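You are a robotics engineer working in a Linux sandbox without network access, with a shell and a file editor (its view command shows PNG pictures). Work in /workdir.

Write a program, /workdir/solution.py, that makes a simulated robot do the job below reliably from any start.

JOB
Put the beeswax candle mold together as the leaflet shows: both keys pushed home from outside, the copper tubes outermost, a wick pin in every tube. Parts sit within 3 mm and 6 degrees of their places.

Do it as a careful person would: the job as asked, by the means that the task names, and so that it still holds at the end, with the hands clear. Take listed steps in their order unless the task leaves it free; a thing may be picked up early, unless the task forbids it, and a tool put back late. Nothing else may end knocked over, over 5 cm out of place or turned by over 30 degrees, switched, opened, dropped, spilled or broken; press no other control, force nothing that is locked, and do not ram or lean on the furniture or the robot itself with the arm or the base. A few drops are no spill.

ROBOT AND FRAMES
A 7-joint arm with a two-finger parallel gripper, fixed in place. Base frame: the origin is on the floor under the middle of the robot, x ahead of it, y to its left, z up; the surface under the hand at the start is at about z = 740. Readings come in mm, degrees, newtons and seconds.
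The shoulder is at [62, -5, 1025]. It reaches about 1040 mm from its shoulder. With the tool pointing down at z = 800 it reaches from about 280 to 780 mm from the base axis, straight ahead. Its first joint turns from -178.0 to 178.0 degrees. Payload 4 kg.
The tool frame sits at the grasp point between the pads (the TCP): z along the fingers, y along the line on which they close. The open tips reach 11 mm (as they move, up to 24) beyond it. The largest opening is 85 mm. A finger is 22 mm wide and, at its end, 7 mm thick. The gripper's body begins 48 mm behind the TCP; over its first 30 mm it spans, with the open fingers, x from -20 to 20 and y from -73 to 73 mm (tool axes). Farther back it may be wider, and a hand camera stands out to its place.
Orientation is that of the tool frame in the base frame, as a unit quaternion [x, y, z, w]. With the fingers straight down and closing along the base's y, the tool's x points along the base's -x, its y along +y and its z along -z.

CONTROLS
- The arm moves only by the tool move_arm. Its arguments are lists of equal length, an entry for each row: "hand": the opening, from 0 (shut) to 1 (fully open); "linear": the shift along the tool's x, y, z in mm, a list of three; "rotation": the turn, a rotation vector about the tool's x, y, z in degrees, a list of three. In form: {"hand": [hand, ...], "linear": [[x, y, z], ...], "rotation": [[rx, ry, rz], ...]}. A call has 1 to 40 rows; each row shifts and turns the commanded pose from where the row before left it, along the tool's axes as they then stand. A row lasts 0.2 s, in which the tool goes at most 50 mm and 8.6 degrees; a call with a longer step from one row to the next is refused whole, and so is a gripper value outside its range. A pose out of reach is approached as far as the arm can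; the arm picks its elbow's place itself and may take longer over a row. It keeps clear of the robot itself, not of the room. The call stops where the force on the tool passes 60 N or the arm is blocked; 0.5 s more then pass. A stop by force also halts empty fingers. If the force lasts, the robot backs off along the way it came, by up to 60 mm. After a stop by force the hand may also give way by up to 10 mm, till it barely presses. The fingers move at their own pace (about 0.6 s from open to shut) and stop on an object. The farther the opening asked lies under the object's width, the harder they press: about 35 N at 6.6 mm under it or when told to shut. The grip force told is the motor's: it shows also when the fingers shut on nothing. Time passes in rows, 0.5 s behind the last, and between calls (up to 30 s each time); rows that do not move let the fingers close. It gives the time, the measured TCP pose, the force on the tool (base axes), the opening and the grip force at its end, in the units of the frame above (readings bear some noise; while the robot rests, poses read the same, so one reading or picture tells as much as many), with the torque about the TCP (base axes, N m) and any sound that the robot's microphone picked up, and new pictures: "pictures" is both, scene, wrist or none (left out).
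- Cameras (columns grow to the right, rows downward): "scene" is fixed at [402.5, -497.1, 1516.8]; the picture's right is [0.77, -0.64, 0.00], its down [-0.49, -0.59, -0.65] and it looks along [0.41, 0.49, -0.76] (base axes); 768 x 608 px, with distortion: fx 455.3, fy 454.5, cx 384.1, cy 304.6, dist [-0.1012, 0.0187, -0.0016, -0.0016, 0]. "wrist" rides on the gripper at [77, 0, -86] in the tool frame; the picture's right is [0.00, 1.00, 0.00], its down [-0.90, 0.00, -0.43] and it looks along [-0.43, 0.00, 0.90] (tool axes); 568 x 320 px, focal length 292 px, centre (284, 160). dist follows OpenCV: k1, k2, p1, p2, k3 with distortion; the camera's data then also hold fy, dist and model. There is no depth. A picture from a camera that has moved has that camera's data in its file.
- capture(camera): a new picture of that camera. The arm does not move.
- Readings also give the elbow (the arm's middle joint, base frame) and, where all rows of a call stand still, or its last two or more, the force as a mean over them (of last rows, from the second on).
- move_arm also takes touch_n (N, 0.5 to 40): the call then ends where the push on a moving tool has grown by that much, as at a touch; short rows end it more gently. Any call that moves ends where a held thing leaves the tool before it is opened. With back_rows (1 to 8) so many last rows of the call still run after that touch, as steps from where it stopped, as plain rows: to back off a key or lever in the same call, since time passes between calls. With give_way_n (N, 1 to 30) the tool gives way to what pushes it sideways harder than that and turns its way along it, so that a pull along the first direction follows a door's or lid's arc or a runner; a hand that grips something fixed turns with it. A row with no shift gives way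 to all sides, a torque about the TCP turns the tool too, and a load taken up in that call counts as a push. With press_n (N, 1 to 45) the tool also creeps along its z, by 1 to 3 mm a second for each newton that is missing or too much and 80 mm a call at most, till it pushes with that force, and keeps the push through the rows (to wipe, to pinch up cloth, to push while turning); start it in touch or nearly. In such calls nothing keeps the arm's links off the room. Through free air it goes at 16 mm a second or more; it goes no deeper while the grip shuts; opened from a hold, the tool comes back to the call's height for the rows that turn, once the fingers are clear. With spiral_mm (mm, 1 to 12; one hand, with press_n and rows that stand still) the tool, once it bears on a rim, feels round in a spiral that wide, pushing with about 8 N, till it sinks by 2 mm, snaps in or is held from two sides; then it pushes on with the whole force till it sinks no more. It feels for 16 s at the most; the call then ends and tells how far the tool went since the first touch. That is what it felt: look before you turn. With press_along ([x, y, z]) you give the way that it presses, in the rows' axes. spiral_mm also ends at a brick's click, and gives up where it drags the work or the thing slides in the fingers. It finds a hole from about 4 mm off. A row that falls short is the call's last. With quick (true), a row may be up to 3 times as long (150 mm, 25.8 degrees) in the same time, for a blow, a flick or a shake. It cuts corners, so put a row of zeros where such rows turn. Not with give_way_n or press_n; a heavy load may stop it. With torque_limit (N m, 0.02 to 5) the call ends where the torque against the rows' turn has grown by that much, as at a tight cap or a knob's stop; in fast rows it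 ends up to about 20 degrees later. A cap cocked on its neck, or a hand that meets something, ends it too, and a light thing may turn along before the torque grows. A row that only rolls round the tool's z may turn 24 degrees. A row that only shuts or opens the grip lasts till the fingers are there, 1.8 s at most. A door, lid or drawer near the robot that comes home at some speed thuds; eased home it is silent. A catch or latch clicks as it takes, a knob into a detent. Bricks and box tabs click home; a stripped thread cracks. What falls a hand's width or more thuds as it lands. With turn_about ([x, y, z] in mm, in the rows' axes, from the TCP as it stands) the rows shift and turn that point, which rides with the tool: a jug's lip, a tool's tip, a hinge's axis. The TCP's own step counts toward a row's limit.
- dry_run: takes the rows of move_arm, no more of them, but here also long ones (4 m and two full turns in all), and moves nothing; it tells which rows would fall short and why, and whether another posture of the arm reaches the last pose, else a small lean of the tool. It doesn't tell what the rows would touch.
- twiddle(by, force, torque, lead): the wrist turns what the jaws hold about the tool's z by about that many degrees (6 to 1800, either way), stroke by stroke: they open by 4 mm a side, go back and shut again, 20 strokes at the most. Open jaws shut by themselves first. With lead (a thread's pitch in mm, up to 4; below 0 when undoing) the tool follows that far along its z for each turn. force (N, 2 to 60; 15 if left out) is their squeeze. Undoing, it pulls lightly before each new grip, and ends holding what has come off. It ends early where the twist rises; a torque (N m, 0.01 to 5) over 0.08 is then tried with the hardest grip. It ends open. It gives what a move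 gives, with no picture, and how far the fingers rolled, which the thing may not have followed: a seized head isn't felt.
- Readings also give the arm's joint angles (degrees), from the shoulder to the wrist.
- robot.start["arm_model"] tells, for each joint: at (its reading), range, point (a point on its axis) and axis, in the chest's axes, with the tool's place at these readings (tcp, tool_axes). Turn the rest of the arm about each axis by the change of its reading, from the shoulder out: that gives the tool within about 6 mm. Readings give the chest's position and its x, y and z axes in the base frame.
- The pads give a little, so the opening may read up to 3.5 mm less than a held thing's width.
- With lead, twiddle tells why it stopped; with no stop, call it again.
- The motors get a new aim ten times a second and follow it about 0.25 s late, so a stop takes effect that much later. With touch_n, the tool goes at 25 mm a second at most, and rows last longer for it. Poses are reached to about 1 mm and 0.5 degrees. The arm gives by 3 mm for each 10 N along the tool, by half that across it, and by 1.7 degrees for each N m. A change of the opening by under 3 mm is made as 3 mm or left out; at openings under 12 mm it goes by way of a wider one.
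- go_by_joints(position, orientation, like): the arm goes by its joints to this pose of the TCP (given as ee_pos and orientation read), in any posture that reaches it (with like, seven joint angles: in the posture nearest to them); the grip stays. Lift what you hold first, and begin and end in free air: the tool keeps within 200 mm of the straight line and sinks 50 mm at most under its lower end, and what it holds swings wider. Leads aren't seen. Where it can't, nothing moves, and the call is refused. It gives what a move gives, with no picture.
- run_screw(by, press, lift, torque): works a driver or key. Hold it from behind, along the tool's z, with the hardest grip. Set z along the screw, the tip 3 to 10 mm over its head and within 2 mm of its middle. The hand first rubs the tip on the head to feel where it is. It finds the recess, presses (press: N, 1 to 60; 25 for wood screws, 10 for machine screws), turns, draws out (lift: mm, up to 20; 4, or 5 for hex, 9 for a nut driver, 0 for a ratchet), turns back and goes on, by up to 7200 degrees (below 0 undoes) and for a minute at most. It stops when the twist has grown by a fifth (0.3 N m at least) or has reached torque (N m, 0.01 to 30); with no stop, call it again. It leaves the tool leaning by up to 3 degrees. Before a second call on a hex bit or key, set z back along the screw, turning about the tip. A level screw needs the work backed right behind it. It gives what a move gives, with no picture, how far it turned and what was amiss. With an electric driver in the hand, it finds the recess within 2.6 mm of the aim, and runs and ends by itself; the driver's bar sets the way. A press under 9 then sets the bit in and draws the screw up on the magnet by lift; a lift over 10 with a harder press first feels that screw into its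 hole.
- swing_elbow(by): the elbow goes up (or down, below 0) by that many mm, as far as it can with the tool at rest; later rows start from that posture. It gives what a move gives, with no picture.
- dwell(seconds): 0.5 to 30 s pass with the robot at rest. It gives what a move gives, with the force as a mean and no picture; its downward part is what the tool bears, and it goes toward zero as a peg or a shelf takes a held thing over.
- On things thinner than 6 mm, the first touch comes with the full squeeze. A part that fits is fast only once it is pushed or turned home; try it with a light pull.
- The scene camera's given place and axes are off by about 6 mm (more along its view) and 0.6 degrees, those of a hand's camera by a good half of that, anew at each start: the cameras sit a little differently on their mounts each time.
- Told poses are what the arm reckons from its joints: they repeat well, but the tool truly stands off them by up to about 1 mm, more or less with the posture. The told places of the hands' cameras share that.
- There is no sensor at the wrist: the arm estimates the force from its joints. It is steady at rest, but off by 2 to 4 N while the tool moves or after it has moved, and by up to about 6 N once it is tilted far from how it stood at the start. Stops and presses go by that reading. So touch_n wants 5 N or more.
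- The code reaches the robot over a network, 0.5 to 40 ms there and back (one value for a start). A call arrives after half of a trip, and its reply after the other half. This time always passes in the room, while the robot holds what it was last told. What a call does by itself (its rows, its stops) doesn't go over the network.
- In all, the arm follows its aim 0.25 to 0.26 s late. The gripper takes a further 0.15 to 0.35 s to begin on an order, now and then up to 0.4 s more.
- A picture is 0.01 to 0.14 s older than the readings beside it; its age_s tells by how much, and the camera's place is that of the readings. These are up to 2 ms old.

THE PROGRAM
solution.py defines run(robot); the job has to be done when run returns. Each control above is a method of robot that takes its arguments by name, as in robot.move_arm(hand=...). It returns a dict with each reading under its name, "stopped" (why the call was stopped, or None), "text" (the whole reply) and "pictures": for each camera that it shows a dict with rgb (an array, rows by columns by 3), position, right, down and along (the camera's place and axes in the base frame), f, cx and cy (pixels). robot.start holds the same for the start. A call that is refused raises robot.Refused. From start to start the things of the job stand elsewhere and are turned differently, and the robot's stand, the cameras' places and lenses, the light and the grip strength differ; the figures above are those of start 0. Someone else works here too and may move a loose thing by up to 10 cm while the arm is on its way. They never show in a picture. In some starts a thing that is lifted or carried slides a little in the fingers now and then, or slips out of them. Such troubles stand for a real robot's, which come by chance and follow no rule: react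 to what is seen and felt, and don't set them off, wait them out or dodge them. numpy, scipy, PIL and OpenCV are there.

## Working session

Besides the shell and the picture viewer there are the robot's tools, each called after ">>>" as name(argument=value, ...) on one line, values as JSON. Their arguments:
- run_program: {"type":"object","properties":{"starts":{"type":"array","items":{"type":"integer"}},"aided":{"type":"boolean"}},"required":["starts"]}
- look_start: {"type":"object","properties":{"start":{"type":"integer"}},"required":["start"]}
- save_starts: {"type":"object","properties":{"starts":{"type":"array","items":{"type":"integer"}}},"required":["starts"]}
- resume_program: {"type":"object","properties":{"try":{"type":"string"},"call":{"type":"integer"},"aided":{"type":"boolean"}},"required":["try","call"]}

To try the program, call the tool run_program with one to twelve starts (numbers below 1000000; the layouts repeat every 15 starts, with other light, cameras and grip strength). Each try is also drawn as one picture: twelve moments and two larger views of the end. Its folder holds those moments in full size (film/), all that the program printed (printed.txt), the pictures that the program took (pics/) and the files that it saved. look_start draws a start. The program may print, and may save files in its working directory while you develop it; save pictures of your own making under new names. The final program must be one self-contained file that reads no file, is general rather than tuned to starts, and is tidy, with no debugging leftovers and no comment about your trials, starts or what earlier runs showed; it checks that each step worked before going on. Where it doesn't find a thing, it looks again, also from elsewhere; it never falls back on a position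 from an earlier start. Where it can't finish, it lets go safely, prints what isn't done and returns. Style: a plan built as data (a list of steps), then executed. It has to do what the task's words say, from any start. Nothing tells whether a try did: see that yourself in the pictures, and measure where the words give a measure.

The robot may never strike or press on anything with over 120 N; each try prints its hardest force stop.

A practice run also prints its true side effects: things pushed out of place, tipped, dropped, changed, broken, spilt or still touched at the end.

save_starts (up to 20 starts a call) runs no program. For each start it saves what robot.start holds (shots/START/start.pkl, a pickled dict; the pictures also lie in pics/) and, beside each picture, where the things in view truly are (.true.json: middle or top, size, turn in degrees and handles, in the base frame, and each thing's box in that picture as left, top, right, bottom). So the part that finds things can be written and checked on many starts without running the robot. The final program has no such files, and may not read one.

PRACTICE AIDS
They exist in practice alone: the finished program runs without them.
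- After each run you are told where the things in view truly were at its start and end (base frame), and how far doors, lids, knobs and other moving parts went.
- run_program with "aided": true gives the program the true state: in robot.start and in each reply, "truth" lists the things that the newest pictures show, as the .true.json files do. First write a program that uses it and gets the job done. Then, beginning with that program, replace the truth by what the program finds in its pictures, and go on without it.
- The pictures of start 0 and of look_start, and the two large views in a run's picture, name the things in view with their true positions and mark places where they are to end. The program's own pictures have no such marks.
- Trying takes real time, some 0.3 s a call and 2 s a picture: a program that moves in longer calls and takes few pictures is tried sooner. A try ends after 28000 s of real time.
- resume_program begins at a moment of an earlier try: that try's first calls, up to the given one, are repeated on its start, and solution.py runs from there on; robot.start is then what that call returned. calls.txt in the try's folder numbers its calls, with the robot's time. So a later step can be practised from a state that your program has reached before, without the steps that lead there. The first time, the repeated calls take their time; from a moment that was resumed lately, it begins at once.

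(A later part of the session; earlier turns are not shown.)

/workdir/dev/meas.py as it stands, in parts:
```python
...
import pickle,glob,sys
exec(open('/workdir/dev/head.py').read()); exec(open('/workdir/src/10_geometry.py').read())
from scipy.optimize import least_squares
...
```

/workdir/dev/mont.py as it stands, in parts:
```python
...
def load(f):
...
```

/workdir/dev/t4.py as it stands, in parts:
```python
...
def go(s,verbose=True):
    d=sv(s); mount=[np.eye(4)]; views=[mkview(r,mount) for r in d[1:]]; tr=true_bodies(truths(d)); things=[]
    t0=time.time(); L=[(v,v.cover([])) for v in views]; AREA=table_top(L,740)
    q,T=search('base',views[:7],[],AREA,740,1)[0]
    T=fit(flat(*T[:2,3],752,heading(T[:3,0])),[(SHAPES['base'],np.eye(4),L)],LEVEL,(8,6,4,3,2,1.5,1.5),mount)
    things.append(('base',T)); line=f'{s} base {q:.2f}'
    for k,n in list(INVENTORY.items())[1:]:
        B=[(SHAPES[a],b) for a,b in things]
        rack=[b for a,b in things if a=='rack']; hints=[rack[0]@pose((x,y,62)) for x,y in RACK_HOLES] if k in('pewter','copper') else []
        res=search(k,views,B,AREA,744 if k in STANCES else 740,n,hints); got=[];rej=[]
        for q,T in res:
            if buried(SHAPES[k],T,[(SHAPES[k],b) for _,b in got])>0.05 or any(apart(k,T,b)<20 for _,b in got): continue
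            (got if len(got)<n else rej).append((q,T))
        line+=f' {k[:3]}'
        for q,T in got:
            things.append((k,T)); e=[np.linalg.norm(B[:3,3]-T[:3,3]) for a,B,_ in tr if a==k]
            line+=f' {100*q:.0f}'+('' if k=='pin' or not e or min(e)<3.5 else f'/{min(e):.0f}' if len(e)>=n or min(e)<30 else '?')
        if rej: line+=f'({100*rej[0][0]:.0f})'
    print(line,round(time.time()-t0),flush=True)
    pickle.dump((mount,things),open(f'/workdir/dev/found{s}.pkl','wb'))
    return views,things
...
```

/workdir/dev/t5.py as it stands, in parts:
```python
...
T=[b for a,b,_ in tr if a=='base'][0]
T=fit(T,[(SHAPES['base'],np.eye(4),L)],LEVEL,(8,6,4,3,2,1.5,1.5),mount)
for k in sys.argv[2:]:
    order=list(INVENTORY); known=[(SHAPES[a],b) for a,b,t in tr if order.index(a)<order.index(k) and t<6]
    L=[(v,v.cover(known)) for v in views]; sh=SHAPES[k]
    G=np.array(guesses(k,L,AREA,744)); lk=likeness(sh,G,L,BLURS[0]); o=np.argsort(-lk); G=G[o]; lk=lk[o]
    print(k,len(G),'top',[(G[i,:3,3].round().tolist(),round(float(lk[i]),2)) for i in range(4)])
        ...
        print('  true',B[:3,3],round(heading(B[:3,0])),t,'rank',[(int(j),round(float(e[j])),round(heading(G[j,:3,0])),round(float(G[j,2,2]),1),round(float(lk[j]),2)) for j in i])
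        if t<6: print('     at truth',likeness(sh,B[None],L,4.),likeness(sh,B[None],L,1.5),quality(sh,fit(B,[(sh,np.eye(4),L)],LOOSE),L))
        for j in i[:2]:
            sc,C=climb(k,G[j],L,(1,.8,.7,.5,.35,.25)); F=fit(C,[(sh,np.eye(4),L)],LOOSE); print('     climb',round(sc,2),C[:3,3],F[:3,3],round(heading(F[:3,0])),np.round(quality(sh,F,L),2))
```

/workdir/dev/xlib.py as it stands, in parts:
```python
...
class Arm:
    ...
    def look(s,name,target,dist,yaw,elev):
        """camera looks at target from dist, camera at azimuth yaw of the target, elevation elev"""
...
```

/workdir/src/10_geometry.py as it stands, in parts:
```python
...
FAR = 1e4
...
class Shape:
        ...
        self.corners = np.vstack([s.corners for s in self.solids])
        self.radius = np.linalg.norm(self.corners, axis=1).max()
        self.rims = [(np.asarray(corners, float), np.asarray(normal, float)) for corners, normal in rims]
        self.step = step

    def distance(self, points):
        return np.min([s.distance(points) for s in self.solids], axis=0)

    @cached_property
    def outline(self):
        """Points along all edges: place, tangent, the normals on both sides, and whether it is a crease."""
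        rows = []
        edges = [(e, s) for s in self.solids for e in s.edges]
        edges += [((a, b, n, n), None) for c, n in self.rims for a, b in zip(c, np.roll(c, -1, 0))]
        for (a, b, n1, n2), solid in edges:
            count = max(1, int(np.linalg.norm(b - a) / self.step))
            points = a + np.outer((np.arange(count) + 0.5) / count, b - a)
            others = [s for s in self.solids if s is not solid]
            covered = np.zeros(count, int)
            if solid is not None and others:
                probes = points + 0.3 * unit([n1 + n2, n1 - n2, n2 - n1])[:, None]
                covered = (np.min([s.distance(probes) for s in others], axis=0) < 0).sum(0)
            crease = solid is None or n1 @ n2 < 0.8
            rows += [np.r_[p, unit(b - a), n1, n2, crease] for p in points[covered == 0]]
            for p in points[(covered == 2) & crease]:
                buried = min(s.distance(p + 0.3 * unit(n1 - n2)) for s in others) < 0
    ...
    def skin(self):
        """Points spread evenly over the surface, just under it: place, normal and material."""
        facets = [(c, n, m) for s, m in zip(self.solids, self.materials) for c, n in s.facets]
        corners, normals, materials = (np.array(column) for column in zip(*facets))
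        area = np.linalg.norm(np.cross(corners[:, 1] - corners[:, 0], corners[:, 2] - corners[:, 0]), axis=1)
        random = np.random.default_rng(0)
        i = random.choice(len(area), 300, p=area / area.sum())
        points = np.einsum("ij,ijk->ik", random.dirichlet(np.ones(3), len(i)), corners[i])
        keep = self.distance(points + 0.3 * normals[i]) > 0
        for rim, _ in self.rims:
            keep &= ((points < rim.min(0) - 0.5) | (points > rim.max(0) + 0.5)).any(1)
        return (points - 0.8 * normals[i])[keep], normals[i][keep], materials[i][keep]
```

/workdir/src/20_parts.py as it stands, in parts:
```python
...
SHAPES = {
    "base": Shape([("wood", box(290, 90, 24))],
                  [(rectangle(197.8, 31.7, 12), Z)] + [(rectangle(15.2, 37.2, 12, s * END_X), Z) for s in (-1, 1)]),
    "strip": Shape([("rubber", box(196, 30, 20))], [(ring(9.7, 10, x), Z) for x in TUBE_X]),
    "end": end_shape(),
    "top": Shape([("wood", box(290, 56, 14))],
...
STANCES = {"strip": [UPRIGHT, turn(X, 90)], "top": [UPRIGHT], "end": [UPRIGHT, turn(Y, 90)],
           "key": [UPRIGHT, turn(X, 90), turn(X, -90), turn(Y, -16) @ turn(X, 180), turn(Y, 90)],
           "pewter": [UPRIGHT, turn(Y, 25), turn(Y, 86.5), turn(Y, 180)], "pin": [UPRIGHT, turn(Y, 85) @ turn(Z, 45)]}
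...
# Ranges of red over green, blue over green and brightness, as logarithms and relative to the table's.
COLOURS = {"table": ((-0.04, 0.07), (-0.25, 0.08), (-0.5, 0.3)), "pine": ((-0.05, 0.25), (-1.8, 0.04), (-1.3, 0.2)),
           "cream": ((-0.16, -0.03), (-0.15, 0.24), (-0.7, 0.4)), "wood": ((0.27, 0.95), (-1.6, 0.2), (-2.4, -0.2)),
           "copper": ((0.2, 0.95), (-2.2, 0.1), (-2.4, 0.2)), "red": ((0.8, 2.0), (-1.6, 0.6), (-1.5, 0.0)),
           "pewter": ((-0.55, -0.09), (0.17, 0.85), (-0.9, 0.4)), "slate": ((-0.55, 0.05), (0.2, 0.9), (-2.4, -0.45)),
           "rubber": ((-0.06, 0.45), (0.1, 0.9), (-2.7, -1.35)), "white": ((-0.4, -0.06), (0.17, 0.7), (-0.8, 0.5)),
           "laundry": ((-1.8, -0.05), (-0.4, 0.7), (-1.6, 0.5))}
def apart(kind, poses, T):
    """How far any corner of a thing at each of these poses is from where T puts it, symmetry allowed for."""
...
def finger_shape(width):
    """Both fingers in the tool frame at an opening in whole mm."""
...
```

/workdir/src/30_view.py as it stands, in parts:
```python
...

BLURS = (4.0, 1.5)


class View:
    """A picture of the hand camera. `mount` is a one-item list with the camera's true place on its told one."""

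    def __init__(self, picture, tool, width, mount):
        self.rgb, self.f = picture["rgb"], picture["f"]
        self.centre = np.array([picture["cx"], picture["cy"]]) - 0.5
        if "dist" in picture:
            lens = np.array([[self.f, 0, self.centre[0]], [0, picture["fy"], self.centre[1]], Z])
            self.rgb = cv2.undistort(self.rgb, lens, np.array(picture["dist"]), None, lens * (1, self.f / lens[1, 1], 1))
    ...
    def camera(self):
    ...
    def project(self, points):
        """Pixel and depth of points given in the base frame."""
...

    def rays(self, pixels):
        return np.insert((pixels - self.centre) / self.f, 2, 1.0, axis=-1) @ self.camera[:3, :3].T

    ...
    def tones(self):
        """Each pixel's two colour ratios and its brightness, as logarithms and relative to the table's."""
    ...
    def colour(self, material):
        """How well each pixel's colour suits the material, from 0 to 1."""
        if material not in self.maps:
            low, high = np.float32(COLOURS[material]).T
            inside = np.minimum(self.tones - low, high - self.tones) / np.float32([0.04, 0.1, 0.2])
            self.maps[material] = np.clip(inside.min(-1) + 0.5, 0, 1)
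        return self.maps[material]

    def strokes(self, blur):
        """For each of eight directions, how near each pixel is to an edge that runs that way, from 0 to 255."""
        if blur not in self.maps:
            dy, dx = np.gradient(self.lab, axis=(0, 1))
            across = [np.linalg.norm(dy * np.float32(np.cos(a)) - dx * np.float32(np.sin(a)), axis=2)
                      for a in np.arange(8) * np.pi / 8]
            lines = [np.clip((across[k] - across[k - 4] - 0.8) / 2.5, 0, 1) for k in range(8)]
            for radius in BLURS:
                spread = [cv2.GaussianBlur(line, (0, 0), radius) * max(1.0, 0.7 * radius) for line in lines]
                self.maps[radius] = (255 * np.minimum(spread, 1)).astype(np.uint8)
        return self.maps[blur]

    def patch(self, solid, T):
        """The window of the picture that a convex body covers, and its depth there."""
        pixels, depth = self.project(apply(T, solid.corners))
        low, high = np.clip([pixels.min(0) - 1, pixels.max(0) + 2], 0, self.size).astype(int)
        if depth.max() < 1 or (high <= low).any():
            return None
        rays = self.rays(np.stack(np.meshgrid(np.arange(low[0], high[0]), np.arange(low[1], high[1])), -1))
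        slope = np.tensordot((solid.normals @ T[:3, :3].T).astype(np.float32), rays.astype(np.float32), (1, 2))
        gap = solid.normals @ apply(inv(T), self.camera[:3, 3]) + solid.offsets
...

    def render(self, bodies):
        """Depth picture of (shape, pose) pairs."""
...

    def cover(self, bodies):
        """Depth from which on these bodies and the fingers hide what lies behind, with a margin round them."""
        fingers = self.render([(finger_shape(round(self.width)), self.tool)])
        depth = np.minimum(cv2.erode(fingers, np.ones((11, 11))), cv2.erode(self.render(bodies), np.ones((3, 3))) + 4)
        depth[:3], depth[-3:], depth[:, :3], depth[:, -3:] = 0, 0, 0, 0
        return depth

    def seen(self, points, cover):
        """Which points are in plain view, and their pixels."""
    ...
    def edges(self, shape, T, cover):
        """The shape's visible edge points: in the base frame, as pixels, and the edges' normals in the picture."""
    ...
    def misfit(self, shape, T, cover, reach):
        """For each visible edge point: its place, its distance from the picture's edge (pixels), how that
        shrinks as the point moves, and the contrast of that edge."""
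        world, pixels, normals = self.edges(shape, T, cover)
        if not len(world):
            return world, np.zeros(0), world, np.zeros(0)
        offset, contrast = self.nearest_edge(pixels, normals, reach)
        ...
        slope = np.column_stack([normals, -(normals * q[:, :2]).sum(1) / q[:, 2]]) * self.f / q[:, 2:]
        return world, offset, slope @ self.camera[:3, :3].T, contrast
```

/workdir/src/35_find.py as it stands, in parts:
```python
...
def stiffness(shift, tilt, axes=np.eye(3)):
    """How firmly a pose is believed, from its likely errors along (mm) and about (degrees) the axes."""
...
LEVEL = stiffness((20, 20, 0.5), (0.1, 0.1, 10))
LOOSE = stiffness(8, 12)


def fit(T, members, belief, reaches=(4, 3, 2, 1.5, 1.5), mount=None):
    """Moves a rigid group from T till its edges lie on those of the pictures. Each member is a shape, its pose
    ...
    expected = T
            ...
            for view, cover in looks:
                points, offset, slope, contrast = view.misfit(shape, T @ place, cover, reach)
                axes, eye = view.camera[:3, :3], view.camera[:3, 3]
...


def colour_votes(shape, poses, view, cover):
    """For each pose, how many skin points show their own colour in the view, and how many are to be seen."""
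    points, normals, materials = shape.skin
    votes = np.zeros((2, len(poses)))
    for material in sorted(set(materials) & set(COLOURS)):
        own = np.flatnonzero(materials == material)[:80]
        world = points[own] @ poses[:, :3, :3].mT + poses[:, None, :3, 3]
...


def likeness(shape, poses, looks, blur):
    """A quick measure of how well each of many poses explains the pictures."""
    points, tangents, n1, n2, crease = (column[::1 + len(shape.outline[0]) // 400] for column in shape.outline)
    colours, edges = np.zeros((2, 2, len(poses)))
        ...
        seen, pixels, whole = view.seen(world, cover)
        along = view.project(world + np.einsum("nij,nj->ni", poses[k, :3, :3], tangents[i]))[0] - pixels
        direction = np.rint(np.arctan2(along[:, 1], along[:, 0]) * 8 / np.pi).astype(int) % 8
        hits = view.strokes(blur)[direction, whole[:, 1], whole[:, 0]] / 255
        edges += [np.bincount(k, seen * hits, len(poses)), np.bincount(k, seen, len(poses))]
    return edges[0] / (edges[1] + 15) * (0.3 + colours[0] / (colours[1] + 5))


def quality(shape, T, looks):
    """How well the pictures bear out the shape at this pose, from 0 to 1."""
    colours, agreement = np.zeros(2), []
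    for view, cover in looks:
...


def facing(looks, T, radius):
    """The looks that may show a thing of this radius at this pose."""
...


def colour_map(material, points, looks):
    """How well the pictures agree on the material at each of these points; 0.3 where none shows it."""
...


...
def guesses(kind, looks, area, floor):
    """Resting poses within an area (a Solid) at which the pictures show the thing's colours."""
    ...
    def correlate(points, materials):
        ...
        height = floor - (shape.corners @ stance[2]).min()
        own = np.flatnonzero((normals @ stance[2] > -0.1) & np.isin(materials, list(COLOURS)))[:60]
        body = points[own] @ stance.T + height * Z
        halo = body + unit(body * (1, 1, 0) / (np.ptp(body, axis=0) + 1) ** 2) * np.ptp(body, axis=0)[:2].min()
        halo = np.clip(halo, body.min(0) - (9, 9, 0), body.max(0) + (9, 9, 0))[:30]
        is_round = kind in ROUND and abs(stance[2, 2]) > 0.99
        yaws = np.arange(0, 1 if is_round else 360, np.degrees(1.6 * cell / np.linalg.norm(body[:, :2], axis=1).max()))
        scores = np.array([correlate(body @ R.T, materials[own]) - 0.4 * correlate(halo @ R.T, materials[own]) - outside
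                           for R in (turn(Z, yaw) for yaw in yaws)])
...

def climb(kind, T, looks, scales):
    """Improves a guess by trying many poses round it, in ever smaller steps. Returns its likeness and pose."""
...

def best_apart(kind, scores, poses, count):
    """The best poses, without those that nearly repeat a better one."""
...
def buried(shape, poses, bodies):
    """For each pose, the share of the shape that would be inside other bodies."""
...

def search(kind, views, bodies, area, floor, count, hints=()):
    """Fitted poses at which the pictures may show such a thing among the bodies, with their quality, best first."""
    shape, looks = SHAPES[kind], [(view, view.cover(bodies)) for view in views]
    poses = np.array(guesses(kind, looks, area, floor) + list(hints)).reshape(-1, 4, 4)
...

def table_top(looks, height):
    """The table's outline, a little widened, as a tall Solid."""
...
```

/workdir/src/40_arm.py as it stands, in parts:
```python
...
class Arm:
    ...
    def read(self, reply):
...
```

View /workdir/v/a.png

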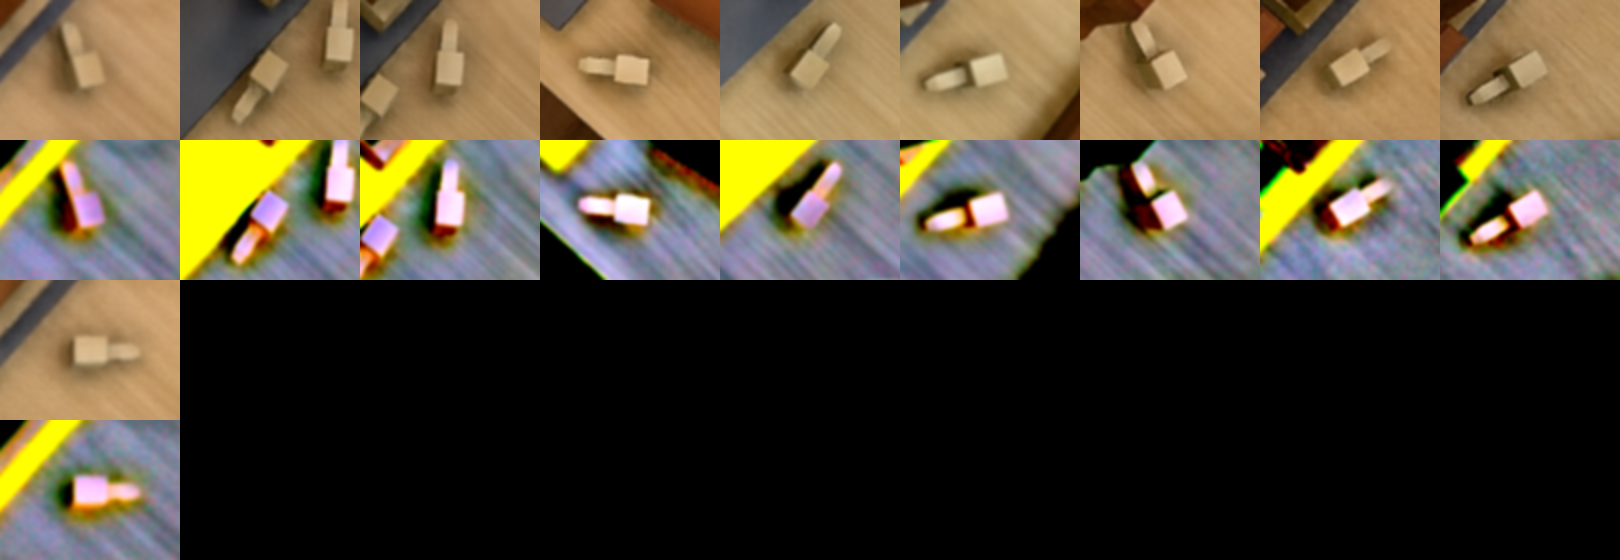

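```bash
cd /workdir && python - <<'E'
p='/workdir/src/20_parts.py'; s=open(p).read()
s=s.replace('"cream": ((-0.16, -0.03), (-0.15, 0.24), (-0.7, 0.4))','"cream": ((-0.16, 0.1), (-0.6, 0.27), (-1.0, 0.5))')
open(p,'w').write(s)
p='/workdir/src/30_view.py'; s=open(p).read()
s=s.replace('''            self.maps[material] = np.clip(inside.min(-1) + 0.5, 0, 1)
''','''            self.maps[material] = np.clip(inside.min(-1) + 0.5, 0, 1)
            if material == "cream":
                paleness, table = self.tones[..., 2] - 3 * self.tones[..., 0], self.colour("table")
                around = cv2.blur(paleness * table, (121, 121)) / (cv2.blur(table, (121, 121)) + 0.1)
                self.maps[material] *= np.clip((paleness - around) / 0.18, 0.4, 1)
''')
s=s.replace('''    def cover(self, bodies):
        """Depth from which on these bodies and the fingers hide what lies behind, with a margin round them."""
        fingers = self.render([(finger_shape(round(self.width)), self.tool)])
        depth = np.minimum(cv2.erode(fingers, np.ones((11, 11))), cv2.erode(self.render(bodies), np.ones((3, 3))) + 4)
''','''    def cover(self, bodies, masked=()):
        """Depth from which on the bodies and the fingers hide what lies behind, with a margin round them.
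        Where the masked bodies show, nothing counts as seen."""
        fingers = self.render([(finger_shape(round(self.width)), self.tool)])
        depth = np.minimum(cv2.erode(fingers, np.ones((11, 11))), cv2.erode(self.render(bodies), np.ones((3, 3))) + 4)
        depth[cv2.erode(self.render(masked), np.ones((5, 5))) < FAR] = 0
''')
s=s.replace('''        """For each visible edge point: its place, its distance from the picture's edge (pixels), how that
        shrinks as the point moves, and the contrast of that edge."""''','''        """For each visible edge point: its place, its distance from the picture's edge (pixels), how that
        shrinks as the point moves, the contrast of that edge, and which of four ways it runs."""''')
s=s.replace("return world, np.zeros(0), world, np.zeros(0)","return world, np.zeros(0), world, np.zeros(0), np.zeros(0, int)")
s=s.replace("slope @ self.camera[:3, :3].T, contrast","slope @ self.camera[:3, :3].T, contrast, way(normals, 4)")
s=s.replace('''class View:''','''def way(vectors, count):
    """Sorts lines in a picture by their direction into so many classes."""
    return np.rint(np.arctan2(vectors[:, 1], vectors[:, 0]) * count / np.pi).astype(int) % count


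class View:''')
open(p,'w').write(s)
p='/workdir/src/35_find.py'; s=open(p).read()
s=s.replace("points, offset, slope, contrast = view","points, offset, slope, contrast, _ = view")
s=s.replace('''def likeness(''','''def edge_votes(agreement, seen, groups, count):
    """As colour_votes, for edges: sums in groups of four ways to a pose, so that short edges count too."""
    total, number = (np.bincount(groups, w, 4 * count).reshape(count, 4) for w in (agreement * seen, seen))
    return np.array([(total / np.sqrt(number + 3)).sum(1), (number / np.sqrt(number + 3)).sum(1)])


def likeness(''')
s=s.replace('''        along = view.project(world + np.einsum("nij,nj->ni", poses[k, :3, :3], tangents[i]))[0] - pixels
        direction = np.rint(np.arctan2(along[:, 1], along[:, 0]) * 8 / np.pi).astype(int) % 8
        hits = view.strokes(blur)[direction, whole[:, 1], whole[:, 0]] / 255
        edges += [np.bincount(k, seen * hits, len(poses)), np.bincount(k, seen, len(poses))]
    return edges[0] / (edges[1] + 15) * (0.3 + colours[0] / (colours[1] + 5))''','''        ways = way(view.project(world + np.einsum("nij,nj->ni", poses[k, :3, :3], tangents[i]))[0] - pixels, 8)
        edges += edge_votes(view.strokes(blur)[ways, whole[:, 1], whole[:, 0]] / 255, seen, 4 * k + ways // 2, len(poses))
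    return edges[0] / (edges[1] + 5) * (0.2 + colours[0] / (colours[1] + 5))''')
i=s.index('    colours, agreement = np.zeros(2), []'); j=s.index('def facing')
s=s[:i]+'''    colours, edges = np.zeros((2, 2, 1))
    for view, cover in looks:
        colours += colour_votes(shape, T[None], view, cover)
        _, offset, _, contrast, ways = view.misfit(shape, T, cover, 2)
        edges += edge_votes(np.clip((contrast - 0.7) / 2, 0, 1) * np.exp(-(offset / 1.2) ** 2), np.ones(len(ways)), ways, 1)
    return (edges[0] / (edges[1] + 3) * np.minimum(1, 0.1 + 1.5 * colours[0] / (colours[1] + 1))).item()


'''+s[j:]
s=s.replace("def search(kind, views, bodies, area, floor, count, hints=()):","def search(kind, views, bodies, masked, area, floor, count, hints=()):")
s=s.replace("[(view, view.cover(bodies)) for view in views]","[(view, view.cover(bodies, masked)) for view in views]")
open(p,'w').write(s)
p='/workdir/dev/t4.py'; s=open(p).read()
s=s.replace("views[:7],[],","views[:7],[],[],").replace("search(k,views,B,","search(k,views,B,[(SHAPES[a],b) for a,b in things if a not in('tray','rack') and k in STANCES],")
open(p,'w').write(s)
p='/workdir/dev/t5.py'; s=open(p).read()
s=s.replace("guesses(k,L,AREA,744)","guesses(k,L,AREA,744 if k in STANCES else 740)").replace("v.cover(known))","v.cover(known,[b for b in known if k in STANCES and b[0] not in(SHAPES['tray'],SHAPES['rack'])]))").replace("[(SHAPES[a],b) for a,b,t in tr if order.index(a)<order.index(k) and t<6]","[(SHAPES[a],b) for a,b in pickle.load(open(f'/workdir/dev/found{s}.pkl','rb'))[1] if order.index(a)<order.index(k)]")
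open(p,'w').write(s)
E
cat > dev/all4.sh <<'E'
export OMP_NUM_THREADS=1; python dev/t4.py 15 16 19 20 21 22 > v/o1 & python dev/t4.py 23 24 25 26 27 28 29 >v/o2; wait; cat v/o1 v/o2
E
sh dev/all4.sh
```

```text
15 base 0.71 rac 71 lea 63(52) top 76 end 62 58 str 64(17) tra 74(44) bin 32(29) pin 56 47 42 38 33 27(5) pew 54/4 53 45/15 40/657(40) cop 63? 60(26) key 78 28
16 base 0.62 rac 60 lea 69(51) top 89 end 75 60(34) str 73(20) tra 79(41) bin 43 pin 61 59 58 54 53 53(26) pew 83 80 64 44/11(34) cop 78 77?(43) key 81 81 27
19 base 0.50 rac 72 lea 54(39) top 85 end 59 56/6(48) str 42/593 tra 72(34) bin 35(33) pin 44 44 43 36 34 34(34) pew 77 66 62 54/585(41) cop 79? 68 key 51 50/10 28
20 base 0.76 rac 80(42) lea 64(51) top 93 end 71 68(54) str 89(36) tra 84(39) bin 37(18) pin 59 53 53 49 48 47(22) pew 87 85 70 44/561(42) cop 77 51? key 85 51 30
21 base 0.62 rac 45/144 lea 56(50) top 89(70) end 73 70(39) str 92 tra 57(44) bin 43(34) pin 55 54 53 51 50 44(26) pew 79 62/632 41/650 38/623(38) cop 82? 53/5(37) key 85 29
22 base 0.60 rac 78(37) lea 70(51) top 84 end 70 67(63) str 82(14) tra 77(38) bin 37(37) pin 54 53 52 50 49 48(29) pew 83 79 73 72(51) cop 77? 69(53) key 79 70 27
23 base 0.83 rac 41/144 lea 63(47) top 85(64) end 68 66 str 88(23) tra 80 bin 42 pin 49 48 45 44 42 42(22) pew 85 67/13 58/192 47/49(46) cop 78? 60/12 key 84 83 29
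24 base 0.78 rac 80 lea 74(72) top 85(67) end 66 64 str 82(14) tra 78 bin 31(28) pin 47 45 41 40 38 36(22) pew 81 77 66/501 51/511(42) cop 77? 66/7(32) key 84 75 28
25 base 0.55 rac 86 lea 75(58) top 92(72) end 76 71(36) str 89(13) tra 80(47) bin 37(27) pin 70 64 60 54 54 51(36) pew 82 78 56 52/148(50) cop 79? 77(35) key 83 27
26 base 0.69 rac 82(41) lea 68(54) top 92 end 80 74(32) str 88(33) tra 83(38) bin 43 pin 57 56 54 51 49 48(15) pew 85 82 73/18 59/163(56) cop 78? 77(28) key 86 85 28
27 base 0.64 rac 56/4 lea 67(53) top 79 end 72 65(40) str 76(23) tra 73 bin 56 pin 68 63 61 57 55 53(30) pew 80 79 59/519 53/527(51) cop 85/6 78? key 79 76 28
28 base 0.72 rac 43/144 lea 68(56) top 73 end 65 44(21) str 44(24) tra 76(40) bin 43(32) pin 52 51 50 46 36 36(28) pew 81 68 65 50/696(39) cop 77? 49/4 key 79 79 29
29 base 0.72 rac 73(34) lea 69(58) top 73 end 63 60 str 69 tra 75(36) bin 28 pin 47 40 39 39 35 31(17) pew 80 69 60/560 51/7(33) cop 74? 70 key 69 29
```

```bash
cd /workdir && python dev/t5.py 21 rack key | cut -c1-220; python dev/t5.py 15 pewter key| cut -c1-220; python dev/t5.py 19 strip| cut -c1-220
```

```text
rack 400 top [([695.0, -233.0, 740.0], 0.33), ([679.0, -233.0, 740.0], 0.3), ([495.0, -233.0, 740.0], 0.26), ([655.0, -225.0, 740.0], 0.25)]
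  true [ 552.07 -235.28  740.  ] 3 0 rank []
     at truth [0.64] [0.44] 0.8414426828515765
key 2000 top [([398.0, 340.0, 752.0], 0.6), ([398.0, 344.0, 754.0], 0.54), ([408.0, 337.0, 768.0], 0.52), ([412.0, 337.0, 768.0], 0.48)]
  true [469. 251. 750.] -176 0 rank [(9, 4, -179, 1.0, 0.44), (11, 4, -171, -1.0, 0.43), (12, 4, -167, 0.0, 0.42), (25, 6, -167, 0.0, 0.37), (27, 6, 167, 0.0, 0.37)]
     at truth [0.43] [0.31] 0.7963450718140487
     climb 0.3 [468.61 251.58 750.4 ] [469.1  251.48 749.62] -175 0.8
     climb 0.28 [467.59 250.56 747.88] [467.34 251.61 745.12] -176 0.6
  true [398. 341. 758.] -16 0 rank [(0, 6, -21, -1.0, 0.6), (1, 5, -24, 1.0, 0.54), (4, 6, 141, 0.0, 0.47), (5, 6, 155, 1.0, 0.47), (6, 5, -13, 0.0, 0.47)]
     at truth [0.63] [0.45] 0.8450016964977954
     climb 0.36 [396.15 341.75 754.56] [397.02 341.36 753.67] -16 0.57
     climb 0.47 [397.73 341.33 757.8 ] [396.99 341.5  757.69] -16 0.85
pewter 1250 top [([466.0, -30.0, 756.0], 0.58), ([578.0, -264.0, 798.0], 0.49), ([476.0, -26.0, 756.0], 0.46), ([448.0, -34.0, 756.0], 0.45)]
  true [472. -28. 751.] 114 86 rank [(0, 8, -170, 0.1, 0.58), (2, 6, -170, 0.1, 0.46), (9, 11, 6, 0.1, 0.39), (11, 8, 18, 0.1, 0.38)]
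     climb 0.42 [459.6  -30.83 755.01] [457.79 -31.   753.51] -126 0.46
     climb 0.44 [469.69 -27.77 756.55] [471.31 -27.33 756.83] -127 0.52
  true [ 510. -268.  802.] -87 0 rank [(4, 7, 0, 1.0, 0.43), (135, 9, -25, 0.9, 0.23), (241, 6, 180, -1.0, 0.19), (371, 10, 26, 0.9, 0.15)]
     at truth [0.46] [0.31] 0.42768319639028735
     climb 0.39 [ 514.02 -269.7   802.98] [ 512.79 -269.94  802.75] -1 0.5
     climb 0.3 [ 506.67 -262.93  797.89] [ 507.03 -265.86  796.75] -32 0.37
  true [ 571. -194.  802.] -87 0 rank [(24, 6, 0, 1.0, 0.34), (86, 9, 0, 1.0, 0.27), (131, 8, 180, -1.0, 0.24), (220, 10, 180, -1.0, 0.2)]
     at truth [0.38] [0.29] 0.39685146352675155
     climb 0.35 [ 572.42 -194.99  806.26] [ 571.71 -195.34  803.26] -14 0.43
     climb 0.34 [ 575.58 -193.15  806.73] [ 571.94 -193.77  803.25] 9 0.43
  true [ 575. -264.  802.] -87 0 rank [(1, 5, 0, 1.0, 0.49), (28, 8, -12, 0.9, 0.34), (62, 9, 13, 0.9, 0.3), (70, 10, 142, 0.9, 0.29), (108, 11, 13, 0.9, 0.25)]
     at truth [0.49] [0.36] 0.5790044628350732
     climb 0.4 [ 579.36 -265.8   804.55] [ 576.42 -266.05  802.15] -10 0.53
     climb 0.21 [ 578.47 -262.72  796.57] [ 578.98 -263.87  797.82] -23 0.3
key 2000 top [([497.0, 418.0, 752.0], 0.61), ([494.0, 418.0, 754.0], 0.6), ([497.0, 408.0, 768.0], 0.59), ([497.0, 404.0, 768.0], 0.55)]
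  true [599. 303. 750.] -122 0 rank [(10, 3, -121, -1.0, 0.42), (14, 6, -114, 1.0, 0.37), (29, 5, -103, 0.0, 0.29), (41, 9, 75, -1.0, 0.25), (48, 5, 51, 0.0, 0.25)]
     at truth [0.38] [0.27] 0.6685134505872221
     climb 0.29 [599.21 305.92 751.4 ] [598.55 305.18 752.94] -121 0.38
     climb 0.27 [598.76 305.9  757.  ] [599.03 306.41 756.77] -122 0.38
  true [496. 417. 758.] -77 0 rank [(0, 6, -71, -1.0, 0.61), (1, 5, -75, 1.0, 0.6), (5, 6, -64, 0.0, 0.52), (6, 5, -77, 0.0, 0.51), (8, 8, 113, -1.0, 0.43)]
     at truth [0.67] [0.53] 0.7750340468873536
     climb 0.54 [494.55 415.53 754.71] [495.04 415.5  754.09] -77 0.64
     climb 0.57 [494.99 416.36 757.58] [494.97 416.7  757.77] -78 0.78
strip 800 top [([489.0, -63.0, 759.0], 0.43), ([472.0, -74.0, 759.0], 0.41), ([489.0, -74.0, 759.0], 0.41), ([489.0, -107.0, 759.0], 0.39)]
  true [525. 527. 758.] 0 0 rank [(10, 4, 177, 0.0, 0.31), (17, 6, 0, 1.0, 0.29), (25, 8, 0, 0.0, 0.28), (36, 4, 5, 0.0, 0.26), (48, 9, -4, 1.0, 0.24)]
     at truth [0.33] [0.22] 0.801816982634939
     climb 0.28 [524.66 534.15 760.63] [523.82 533.74 762.45] 179 0.51
     climb 0.26 [524.52 529.39 756.89] [524.54 528.4  759.26] 0 0.8
```

```bash
cd /workdir && python - <<'E'
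p='/workdir/src/35_find.py'; s=open(p).read()
i=s.index('def climb'); j=s.index('def best_apart')
open('/workdir/dev/climb_old.py','w').write(s[i:j])
s=s[:i]+s[j:]
i=s.index('def search'); j=s.index('def table_top')
s=s[:i]+'''def clash(kind, T, others):
    """Whether a thing at T would take the room of one of its kind at any of the other poses."""
    shape = SHAPES[kind]
    return any(apart(kind, T, U) < 20 or buried(shape, T, [(shape, U)]) > 0.05 for U in others)


def search(kind, views, bodies, masked, area, floor, count, hints=()):
    """Up to `count` things of a kind among known bodies, as pairs of quality and pose, best first."""
    shape, looks = SHAPES[kind], [(view, view.cover(bodies, masked)) for view in views]
    poses = np.array(guesses(kind, looks, area, floor) + list(hints)).reshape(-1, 4, 4)
    poses = poses[buried(shape, poses, bodies) < 0.5]
    queue = best_apart(kind, likeness(shape, poses, looks), poses, 200)
    tried, found, sure = [], [], []
    for _ in range(2 + count):
        batch, queue = queue[:12], queue[12:]
        for T in batch:
            near = facing(looks, T, shape.radius)
            belief = stiffness((8, 8, 3), 10) if kind in STANCES else LEVEL
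            T = fit(T, [(shape, np.eye(4), near)], belief, (6, 5, 4, 3, 2, 1.5))
            tried.append((quality(shape, T, near), T))
        found = []
        for score, T in sorted(tried, key=lambda pair: -pair[0]):
            if score > 0.25 and len(found) < count and not clash(kind, T, [U for _, U in found]):
                found.append((score, T))
        sure = [T for score, T in found if score > SURE.get(kind, 0.66)]
        if len(sure) == count:
            break
        queue = [T for T in queue if not clash(kind, T, sure)]
    return found


'''+s[j:]
s=s.replace("def likeness(shape, poses, looks, blur):","def likeness(shape, poses, looks):").replace("view.strokes(blur)[","view.strokes[")
s=s.replace("LOOSE = stiffness(8, 12)\n","LOOSE = stiffness(8, 12)\nSURE = {\"pin\": 0.4}\n")
s=s.replace('''        own = np.flatnonzero((normals @ stance[2] > -0.1) & np.isin(materials, list(COLOURS)))[:60]
''','''        own = np.concatenate([np.flatnonzero((normals @ stance[2] > -0.1) & (materials == m))[:60 // len(shown)]
                              for m in shown])
''').replace('''    points, normals, materials = shape.skin
    for stance''','''    points, normals, materials = shape.skin
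    shown = sorted(set(materials) & set(COLOURS))
    for stance''').replace("body.max(0) + (9, 9, 0))[:30]","body.max(0) + (9, 9, 0))").replace("correlate(halo @ R.T, materials[own])","correlate(halo[::2] @ R.T, materials[own[::2]])")
open(p,'w').write(s)
p='/workdir/src/30_view.py'; s=open(p).read()
i=s.index('    def strokes'); j=s.index('    def patch')
s=s[:i]+'''    @cached_property
    def strokes(self):
        """For each of eight directions, how near each pixel is to an edge that runs that way, from 0 to 255."""
        dy, dx = np.gradient(self.lab, axis=(0, 1))
        across = [np.linalg.norm(dy * np.float32(np.cos(a)) - dx * np.float32(np.sin(a)), axis=2)
                  for a in np.arange(8) * np.pi / 8]
        lines = [np.clip((across[k] - across[k - 4] - 0.6) / 2, 0, 1) for k in range(8)]
        return np.uint8(255 * np.minimum([2.2 * cv2.GaussianBlur(line, (0, 0), 3) for line in lines], 1))

'''+s[j:]
s=s.replace("BLURS = (4.0, 1.5)\n\n\n","")
open(p,'w').write(s)
p='/workdir/src/20_parts.py'; s=open(p).read()
s=s.replace('"pine": ((-0.05, 0.25), (-1.8, 0.04), (-1.3, 0.2))','"pine": ((-0.03, 0.25), (-1.8, -0.07), (-1.3, 0.2))')
open(p,'w').write(s)
p='/workdir/src/10_geometry.py'; s=open(p).read()
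s=s.replace("random.choice(len(area), 300,","random.choice(len(area), 600,"); open(p,'w').write(s)
p='/workdir/dev/t5.py'; s=open(p).read()
s=s.replace(",BLURS[0])",")").replace("likeness(sh,B[None],L,4.),likeness(sh,B[None],L,1.5)","likeness(sh,B[None],L)").replace("sc,C=climb(k,G[j],L,(1,.8,.7,.5,.35,.25)); F=fit(C,[(sh,np.eye(4),L)],LOOSE); print('     climb',round(sc,2),C[:3,3],","F=fit(G[j],[(sh,np.eye(4),L)],stiffness((8,8,3),10),(6,5,4,3,2,1.5)); print('     fit',")
open(p,'w').write(s)
E
sh dev/all4.sh; python -m cProfile -s cumtime dev/t4.py 22 | grep -E "src/" | head -14
```

```text
15 base 0.72 rac 63 lea 64 top 76 end 61 56 str 64 tra 74 bin pin 41 40 39 36 29 pew 82 58 52 49/363 cop 63 45? key 78 68 23
16 base 0.61 rac 76 lea 49 top 89 end 75 60 str 73 tra 79 bin pin 60 60 52 50 47 46 pew 83 63 61/260 53 cop 77 77? key 81 80 19
19 base 0.50 rac 29 lea 46 top 85 end 55/6 53 str 80 tra 71 bin 26 pin 36 36 36 34 28 pew 76 64/4 53/284 46/652 cop 79? 70 key 62 56/4 24
20 base 0.76 rac 41/7 lea 39 top 51/33 end 70 67 str 80 tra 82 bin 36 pin 59 58 58 56 50 43 pew 86 85 74 53/124 cop 75 63? key 85 81 22
21 base 0.65 rac 35 lea 46 top 70/31 end 57 50 str 91 tra 82 bin 26 pin 55 54 53 52 52 50 pew 79 62 54/23 45/337 cop 80 53? key 84 80 22
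22 base 0.63 rac 78 lea 50 top 47/5 end 63 57/6 str 69/4 tra 44/11 bin 40 pin 56 54 52 52 52 52 pew 84 77 70 59/250 cop 76? 70 key 80 79 20
23 base 0.84 rac 31/32 lea 48 top 85 end 66 63 str 89 tra 33/26 bin 40 pin 50 50 49 47 43 42 pew 84 79 64/4 47/5 cop 80? 51? key 84 83 24
24 base 0.78 rac 68 lea 50 top 85 end 65 64 str 65/32 tra 46/6 bin 27 pin 51 47 41 41 39 39 pew 82 77 53/149 49 cop 76? 72/4 key 84 75 23
25 base 0.61 rac 86 lea 53 top 92 end 76 72 str 89 tra 37/5 bin 31 pin 68 56 54 54 42 40 pew 82 81 62 40 cop 80? 79 key 83 81 20
26 base 0.72 rac 37/140 lea 51 top 92 end 76 71 str 88 tra 45/17 bin 39 pin 48 47 46 42 39 36 pew 84 83 67/22 64/159 cop 74/22 66? key 86 85 23
27 base 0.78 rac 79 lea 45 top 58/96 end 58 49/4 str 75 tra 72 bin 48 pin 64 64 62 62 60 57 pew 83 80 51/176 49/816 cop 81 78? key 78 76 20
28 base 0.72 rac 35/146 lea 55 top 73 end 64 49 str 64 tra 36/19 bin 29 pin 40 34 30 29 27 pew 81 69 62 51/316 cop 77? 71/4 key 31/107 26/75 24
29 base 0.72 rac 31/29 lea 61 top 60/6 end 62 59 str 68 tra 74 bin 25 pin 42 36 32 28 28 pew 80 70 60/552 46 cop 65 50? key 80 66 23
```

```bash
cd /workdir && for s in 21 23 26; do python dev/t5.py $s rack | cut -c1-220; done; python dev/t5.py 27 top | cut -c1-220; python dev/t5.py 25 tray | cut -c1-220; python -m cProfile -o v/prof dev/t4.py 22 >/dev/null; python - <<'E'
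import pstats; pstats.Stats('/workdir/v/prof').sort_stats('cumtime').print_stats('src/',14)
E
```

```text
rack 400 top [([551.0, -233.0, 740.0], 0.4), ([551.0, -241.0, 740.0], 0.39), ([543.0, -233.0, 740.0], 0.32), ([543.0, -241.0, 740.0], 0.29)]
  true [ 552.07 -235.28  740.  ] 3 0 rank [(0, 3, -178, 1.0, 0.4), (1, 6, 0, 1.0, 0.39), (2, 9, 8, 1.0, 0.32), (3, 11, -169, 1.0, 0.29), (4, 9, -169, 1.0, 0.27)]
     at truth [0.55] 0.7933143754657799
     fit [ 550.98 -234.81  741.  ] -177 0.34
     fit [ 551.52 -236.93  741.43] 2 0.41
rack 400 top [([529.0, -189.0, 740.0], 0.38), ([545.0, -197.0, 740.0], 0.36), ([537.0, -205.0, 740.0], 0.35), ([529.0, -181.0, 740.0], 0.34)]
  true [ 535.33 -197.    740.  ] 0 0 rank [(0, 10, 4, 1.0, 0.38), (1, 10, -178, 1.0, 0.36), (2, 8, -8, 1.0, 0.35), (10, 10, 13, 1.0, 0.25), (12, 2, -17, 1.0, 0.24)]
     at truth [0.59] 0.7699614336268135
     fit [ 529.99 -190.76  738.9 ] 4 0.29
     fit [ 542.14 -196.3   738.92] -179 0.27
rack 400 top [([485.0, -189.0, 740.0], 0.37), ([493.0, -189.0, 740.0], 0.33), ([349.0, -197.0, 740.0], 0.29), ([469.0, -197.0, 740.0], 0.28)]
  true [ 486. -197.  740.] 0 0 rank [(0, 8, 4, 1.0, 0.37), (1, 11, 178, 1.0, 0.33), (5, 8, -8, 1.0, 0.26), (32, 1, -25, 1.0, 0.16), (101, 11, 148, 1.0, 0.12)]
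     at truth [0.58] 0.8206201697851029
     fit [ 484.59 -191.27  740.5 ] 2 0.36
     fit [ 491.42 -192.52  740.95] 178 0.3
top 400 top [([567.0, 569.0, 751.0], 0.56), ([583.0, 585.0, 751.0], 0.47), ([551.0, 545.0, 751.0], 0.47), ([535.0, 529.0, 751.0], 0.39)]
  true [543. 537. 756.] 50 5 rank []
     at truth [0.81] 0.7620518507651842
tray 400 top [([535.0, 343.0, 740.0], 0.51), ([527.0, 343.0, 740.0], 0.43), ([543.0, -281.0, 740.0], 0.35), ([519.0, 327.0, 740.0], 0.31)]
  true [535. 335. 740.] 0 0 rank [(0, 8, -5, 1.0, 0.51), (1, 11, 4, 1.0, 0.43), (7, 11, -176, 1.0, 0.27), (226, 8, -66, 1.0, 0.09), (257, 11, 37, 1.0, 0.08)]
     at truth [0.73] 0.8080608766685113
     fit [534.72 338.3  740.91] -2 0.42
     fit [529.21 343.07 740.52] 4 0.35
Wed Dec 30 18:21:48 2026    /workdir/v/prof

         7027710 function calls (7011630 primitive calls) in 25.580 seconds

   Ordered by: cumulative time
   List reduced from 2520 to 83 due to restriction <'src/'>
   List reduced from 83 to 14 due to restriction <14>

   ncalls  tottime  percall  cumtime  percall filename:lineno(function)
       12    0.010    0.001   23.258    1.938 /workdir/src/35_find.py:173(search)
      361    0.326    0.001    9.062    0.025 /workdir/src/35_find.py:18(fit)
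    12131    0.148    0.000    8.124    0.001 /workdir/src/30_view.py:147(misfit)
       12    0.118    0.010    6.476    0.540 /workdir/src/35_find.py:111(guesses)
     2282    1.078    0.000    4.945    0.002 /workdir/src/35_find.py:121(correlate)
       12    1.396    0.116    4.794    0.400 /workdir/src/35_find.py:63(likeness)
    10354    2.048    0.000    3.943    0.000 /workdir/src/30_view.py:132(nearest_edge)
    15431    0.759    0.000    3.795    0.000 /workdir/src/30_view.py:111(seen)
    12269    0.642    0.000    3.755    0.000 /workdir/src/30_view.py:117(edges)
       90    0.378    0.004    3.701    0.041 /workdir/src/35_find.py:97(colour_map)
       89    0.033    0.000    3.546    0.040 /workdir/src/35_find.py:119(<lambda>)
    44522    1.622    0.000    3.349    0.000 /workdir/src/30_view.py:29(project)
   114318    1.607    0.000    1.621    0.000 /workdir/src/10_geometry.py:40(apply)
      360    0.027    0.000    1.372    0.004 /workdir/src/35_find.py:79(quality)
```

```bash
cd /workdir && python - <<'E'
p='/workdir/src/35_find.py'; s=open(p).read()
i=s.index('def search'); j=s.index('def table_top')
s=s[:i]+'''def stirred(kind, poses, copies, random):
    """The poses, and copies of them that are shifted and turned a little at random."""
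    corners, free = SHAPES[kind].corners, kind in STANCES
    lever = np.array([np.linalg.norm(np.cross(corners, axis), axis=1).max() for axis in (X, Y, Z)])
    poses = np.repeat(np.reshape(poses, (-1, 4, 4)), copies, axis=0)
    steps = random.normal(size=(len(poses), 6)) * random.uniform(0.2, 1.3, (len(poses), 1))
    steps[::copies] = 0
    shifts = steps[:, :3] * (3 + 0.05 * free * np.ptp(corners, axis=0))
    poses[:, :3, 3] += np.einsum("nij,nj->ni", poses[:, :3, :3], shifts) * (1, 1, 0.7 * free)
    turns = steps[:, 3:] * np.minimum(5 / lever, 0.17) * (free, free, 1)
    poses[:, :3, :3] = poses[:, :3, :3] @ Rotation.from_rotvec(turns).as_matrix()
    return poses


def search(kind, views, bodies, masked, area, floor, count, hints=()):
    """Up to `count` things of a kind among known bodies, as pairs of quality and pose, best first."""
    shape, looks = SHAPES[kind], [(view, view.cover(bodies, masked)) for view in views]
    belief, random = stiffness((8, 8, 3), 10) if kind in STANCES else LEVEL, np.random.default_rng(0)
    queue = np.array(guesses(kind, looks, area, floor) + list(hints)).reshape(-1, 4, 4)
    queue = queue[buried(shape, queue, bodies) < 0.5]
    queue = best_apart(kind, likeness(shape, queue, looks), queue, 300)
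    tried, found = [], []
    for _ in range(2 + count):
        batch, queue = queue[:14], queue[14:]
        for keep in (14, 10, 8):
            batch = stirred(kind, batch, 20, random)
            batch = best_apart(kind, likeness(shape, batch, looks), batch, keep)
        for T in batch + list(stirred(kind, [T for score, T in found if score < 0.75], 4, random)):
            near = facing(looks, T, shape.radius)
            T = fit(T, [(shape, np.eye(4), near)], belief, (6, 5, 4, 3, 2, 1.5))
            tried.append((quality(shape, T, near), T))
        found = []
        for score, T in sorted(tried, key=lambda pair: -pair[0]):
            if score > 0.25 and len(found) < count and not clash(kind, T, [U for _, U in found]):
                found.append((score, T))
        sure = [T for score, T in found if score > SURE.get(kind, 0.66)]
        if len(sure) == count:
            break
        queue = [T for T in queue if not clash(kind, T, sure)]
    return found


'''+s[j:]
s=s.replace('''    for view, cover in looks:
        colours += colour_votes(shape, poses, view, cover)
        eyes = np.einsum("ni,nij->nj", view.camera[:3, 3] - poses[:, :3, 3], poses[:, :3, :3])
        a, b = (eyes @ n.T > (points * n).sum(1) for n in (n1, n2))
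        k, i = np.nonzero((a != b) | (crease & a & b))
        world = np.einsum("nij,nj->ni", poses[k, :3, :3], points[i]) + poses[k, :3, 3]
        seen, pixels, whole = view.seen(world, cover)
        ways = way(view.project(world + np.einsum("nij,nj->ni", poses[k, :3, :3], tangents[i]))[0] - pixels, 8)
        edges += edge_votes(view.strokes[ways, whole[:, 1], whole[:, 0]] / 255, seen, 4 * k + ways // 2, len(poses))
''','''    world, ahead = (p @ poses[:, :3, :3].mT + poses[:, None, :3, 3] for p in (points, points + tangents))
    for view, cover in looks:
        shown = view.may_show(poses[:, :3, 3], shape.radius)
        colours[:, shown] += colour_votes(shape, poses[shown], view, cover)
        eyes = np.einsum("ni,nij->nj", view.camera[:3, 3] - poses[:, :3, 3], poses[:, :3, :3])
        a, b = (eyes @ n.T > (points * n).sum(1) for n in (n1, n2))
        k, i = np.nonzero(((a != b) | (crease & a & b)) & shown[:, None])
        seen, pixels, whole = view.seen(world[k, i], cover)
        ways = way(view.project(ahead[k, i])[0] - pixels, 8)
        edges += edge_votes(view.strokes[ways, whole[:, 1], whole[:, 0]] / 255, seen, 4 * k + ways // 2, len(poses))
''')
i=s.index('def facing'); j=s.index('def colour_map')
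s=s[:i]+s[j:]
s=s.replace("near = facing(looks, T, shape.radius)","near = [look for look in looks if look[0].may_show(T[:3, 3], shape.radius)]")
s=s.replace("len(shape.outline[0]) // 400","len(shape.outline[0]) // 300").replace("np.flatnonzero(materials == material)[:80]","np.flatnonzero(materials == material)[:60]")
open(p,'w').write(s)
p='/workdir/src/30_view.py'; s=open(p).read()
s=s.replace('''    def rays(self''','''    def may_show(self, centres, radius):
        pixels, depth = self.project(centres)
        slack = 0.7 * radius * self.f / np.maximum(depth, 1)[..., None]
        return (depth > 20) & (np.abs(pixels - self.centre) < self.size / 2 + slack).all(-1)

    def rays(self''')
open(p,'w').write(s)
E
sh dev/all4.sh
```

```text
15 base 0.72 rac 65 lea 65 top 77 end 62 58 str 63 tra 74 bin 33 pin 61 46 46 pew 82 65 59 43/667 cop 65 64? key 78 45/6 27
16 base 0.64 rac 76 lea 63 top 89 end 75 65/4 str 73 tra 79 bin 39 pin 68 67 64 61 pew 84 80 72 42/564 cop 77 74? key 81 80 23
19 base 0.52 rac 72 lea 70 top 86 end 62/4 59 str 42/594 tra 72 bin 36 pin 54 49 47 43 39 35 pew 77 63/23 48/596 47/654 cop 79? 68 key 67/8 34/439 27
20 base 0.76 rac 80 lea 71 top 93 end 71 69 str 89 tra 84 bin 28 pin 65 65 63 61 58 pew 87 86 77 63/116 cop 75 67? key 85 81 26
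21 base 0.67 rac 78 lea 72 top 89 end 73 71 str 92 tra 83 bin 42 pin 63 59 59 57 53 pew 79 63/334 61/323 51/22 cop 82? 81 key 84 62/6 23
22 base 0.64 rac 78 lea 71 top 85 end 69 58/6 str 82 tra 77 bin 44 pin 68 62 61 57 56 31 pew 83 76 66/4 53 cop 75? 70 key 78 71 26
23 base 0.84 rac 74 lea 71 top 85 end 68 66 str 89 tra 80 bin 50 pin 61 55 53 51 50 pew 84 81 76 67/20 cop 80 79? key 85 83 21
24 base 0.78 rac 67 lea 59 top 85 end 66 65 str 65/32 tra 78 bin 45 pin 61 59 56 52 42 pew 82 77 54 46/149 cop 77? 72/4 key 84 74 24
25 base 0.61 rac 86 lea 77 top 92 end 76 72 str 88 tra 81 bin 31 pin 69 63 62 57 42 29 pew 82 81 62/141 56/149 cop 80? 79 key 83 81 23
26 base 0.73 rac 82 lea 70 top 92 end 79 74 str 88 tra 83 bin 51 pin 70 69 64 62 pew 86 72/19 66/166 60/160 cop 78? 77/17 key 86 85 21
27 base 0.78 rac 78 lea 66 top 79 end 73 68 str 62/32 tra 74 bin 59 pin 71 71 69 67 59 34 pew 84 80/4 62/164 59/641 cop 84/7 77? key 78 70 24
28 base 0.72 rac 76 lea 67 top 74 end 65 57/8 str 48 tra 76 bin 44 pin 59 57 54 51 49 pew 81 74 72 66/327 cop 78? 71/4 key 79 63/4 25
29 base 0.73 rac 69 lea 72 top 74 end 63 60 str 68 tra 75 bin pin 49 47 44 41 40 pew 80 70 68/567 56 cop 74? 40/15 key 82 56/4 26
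```

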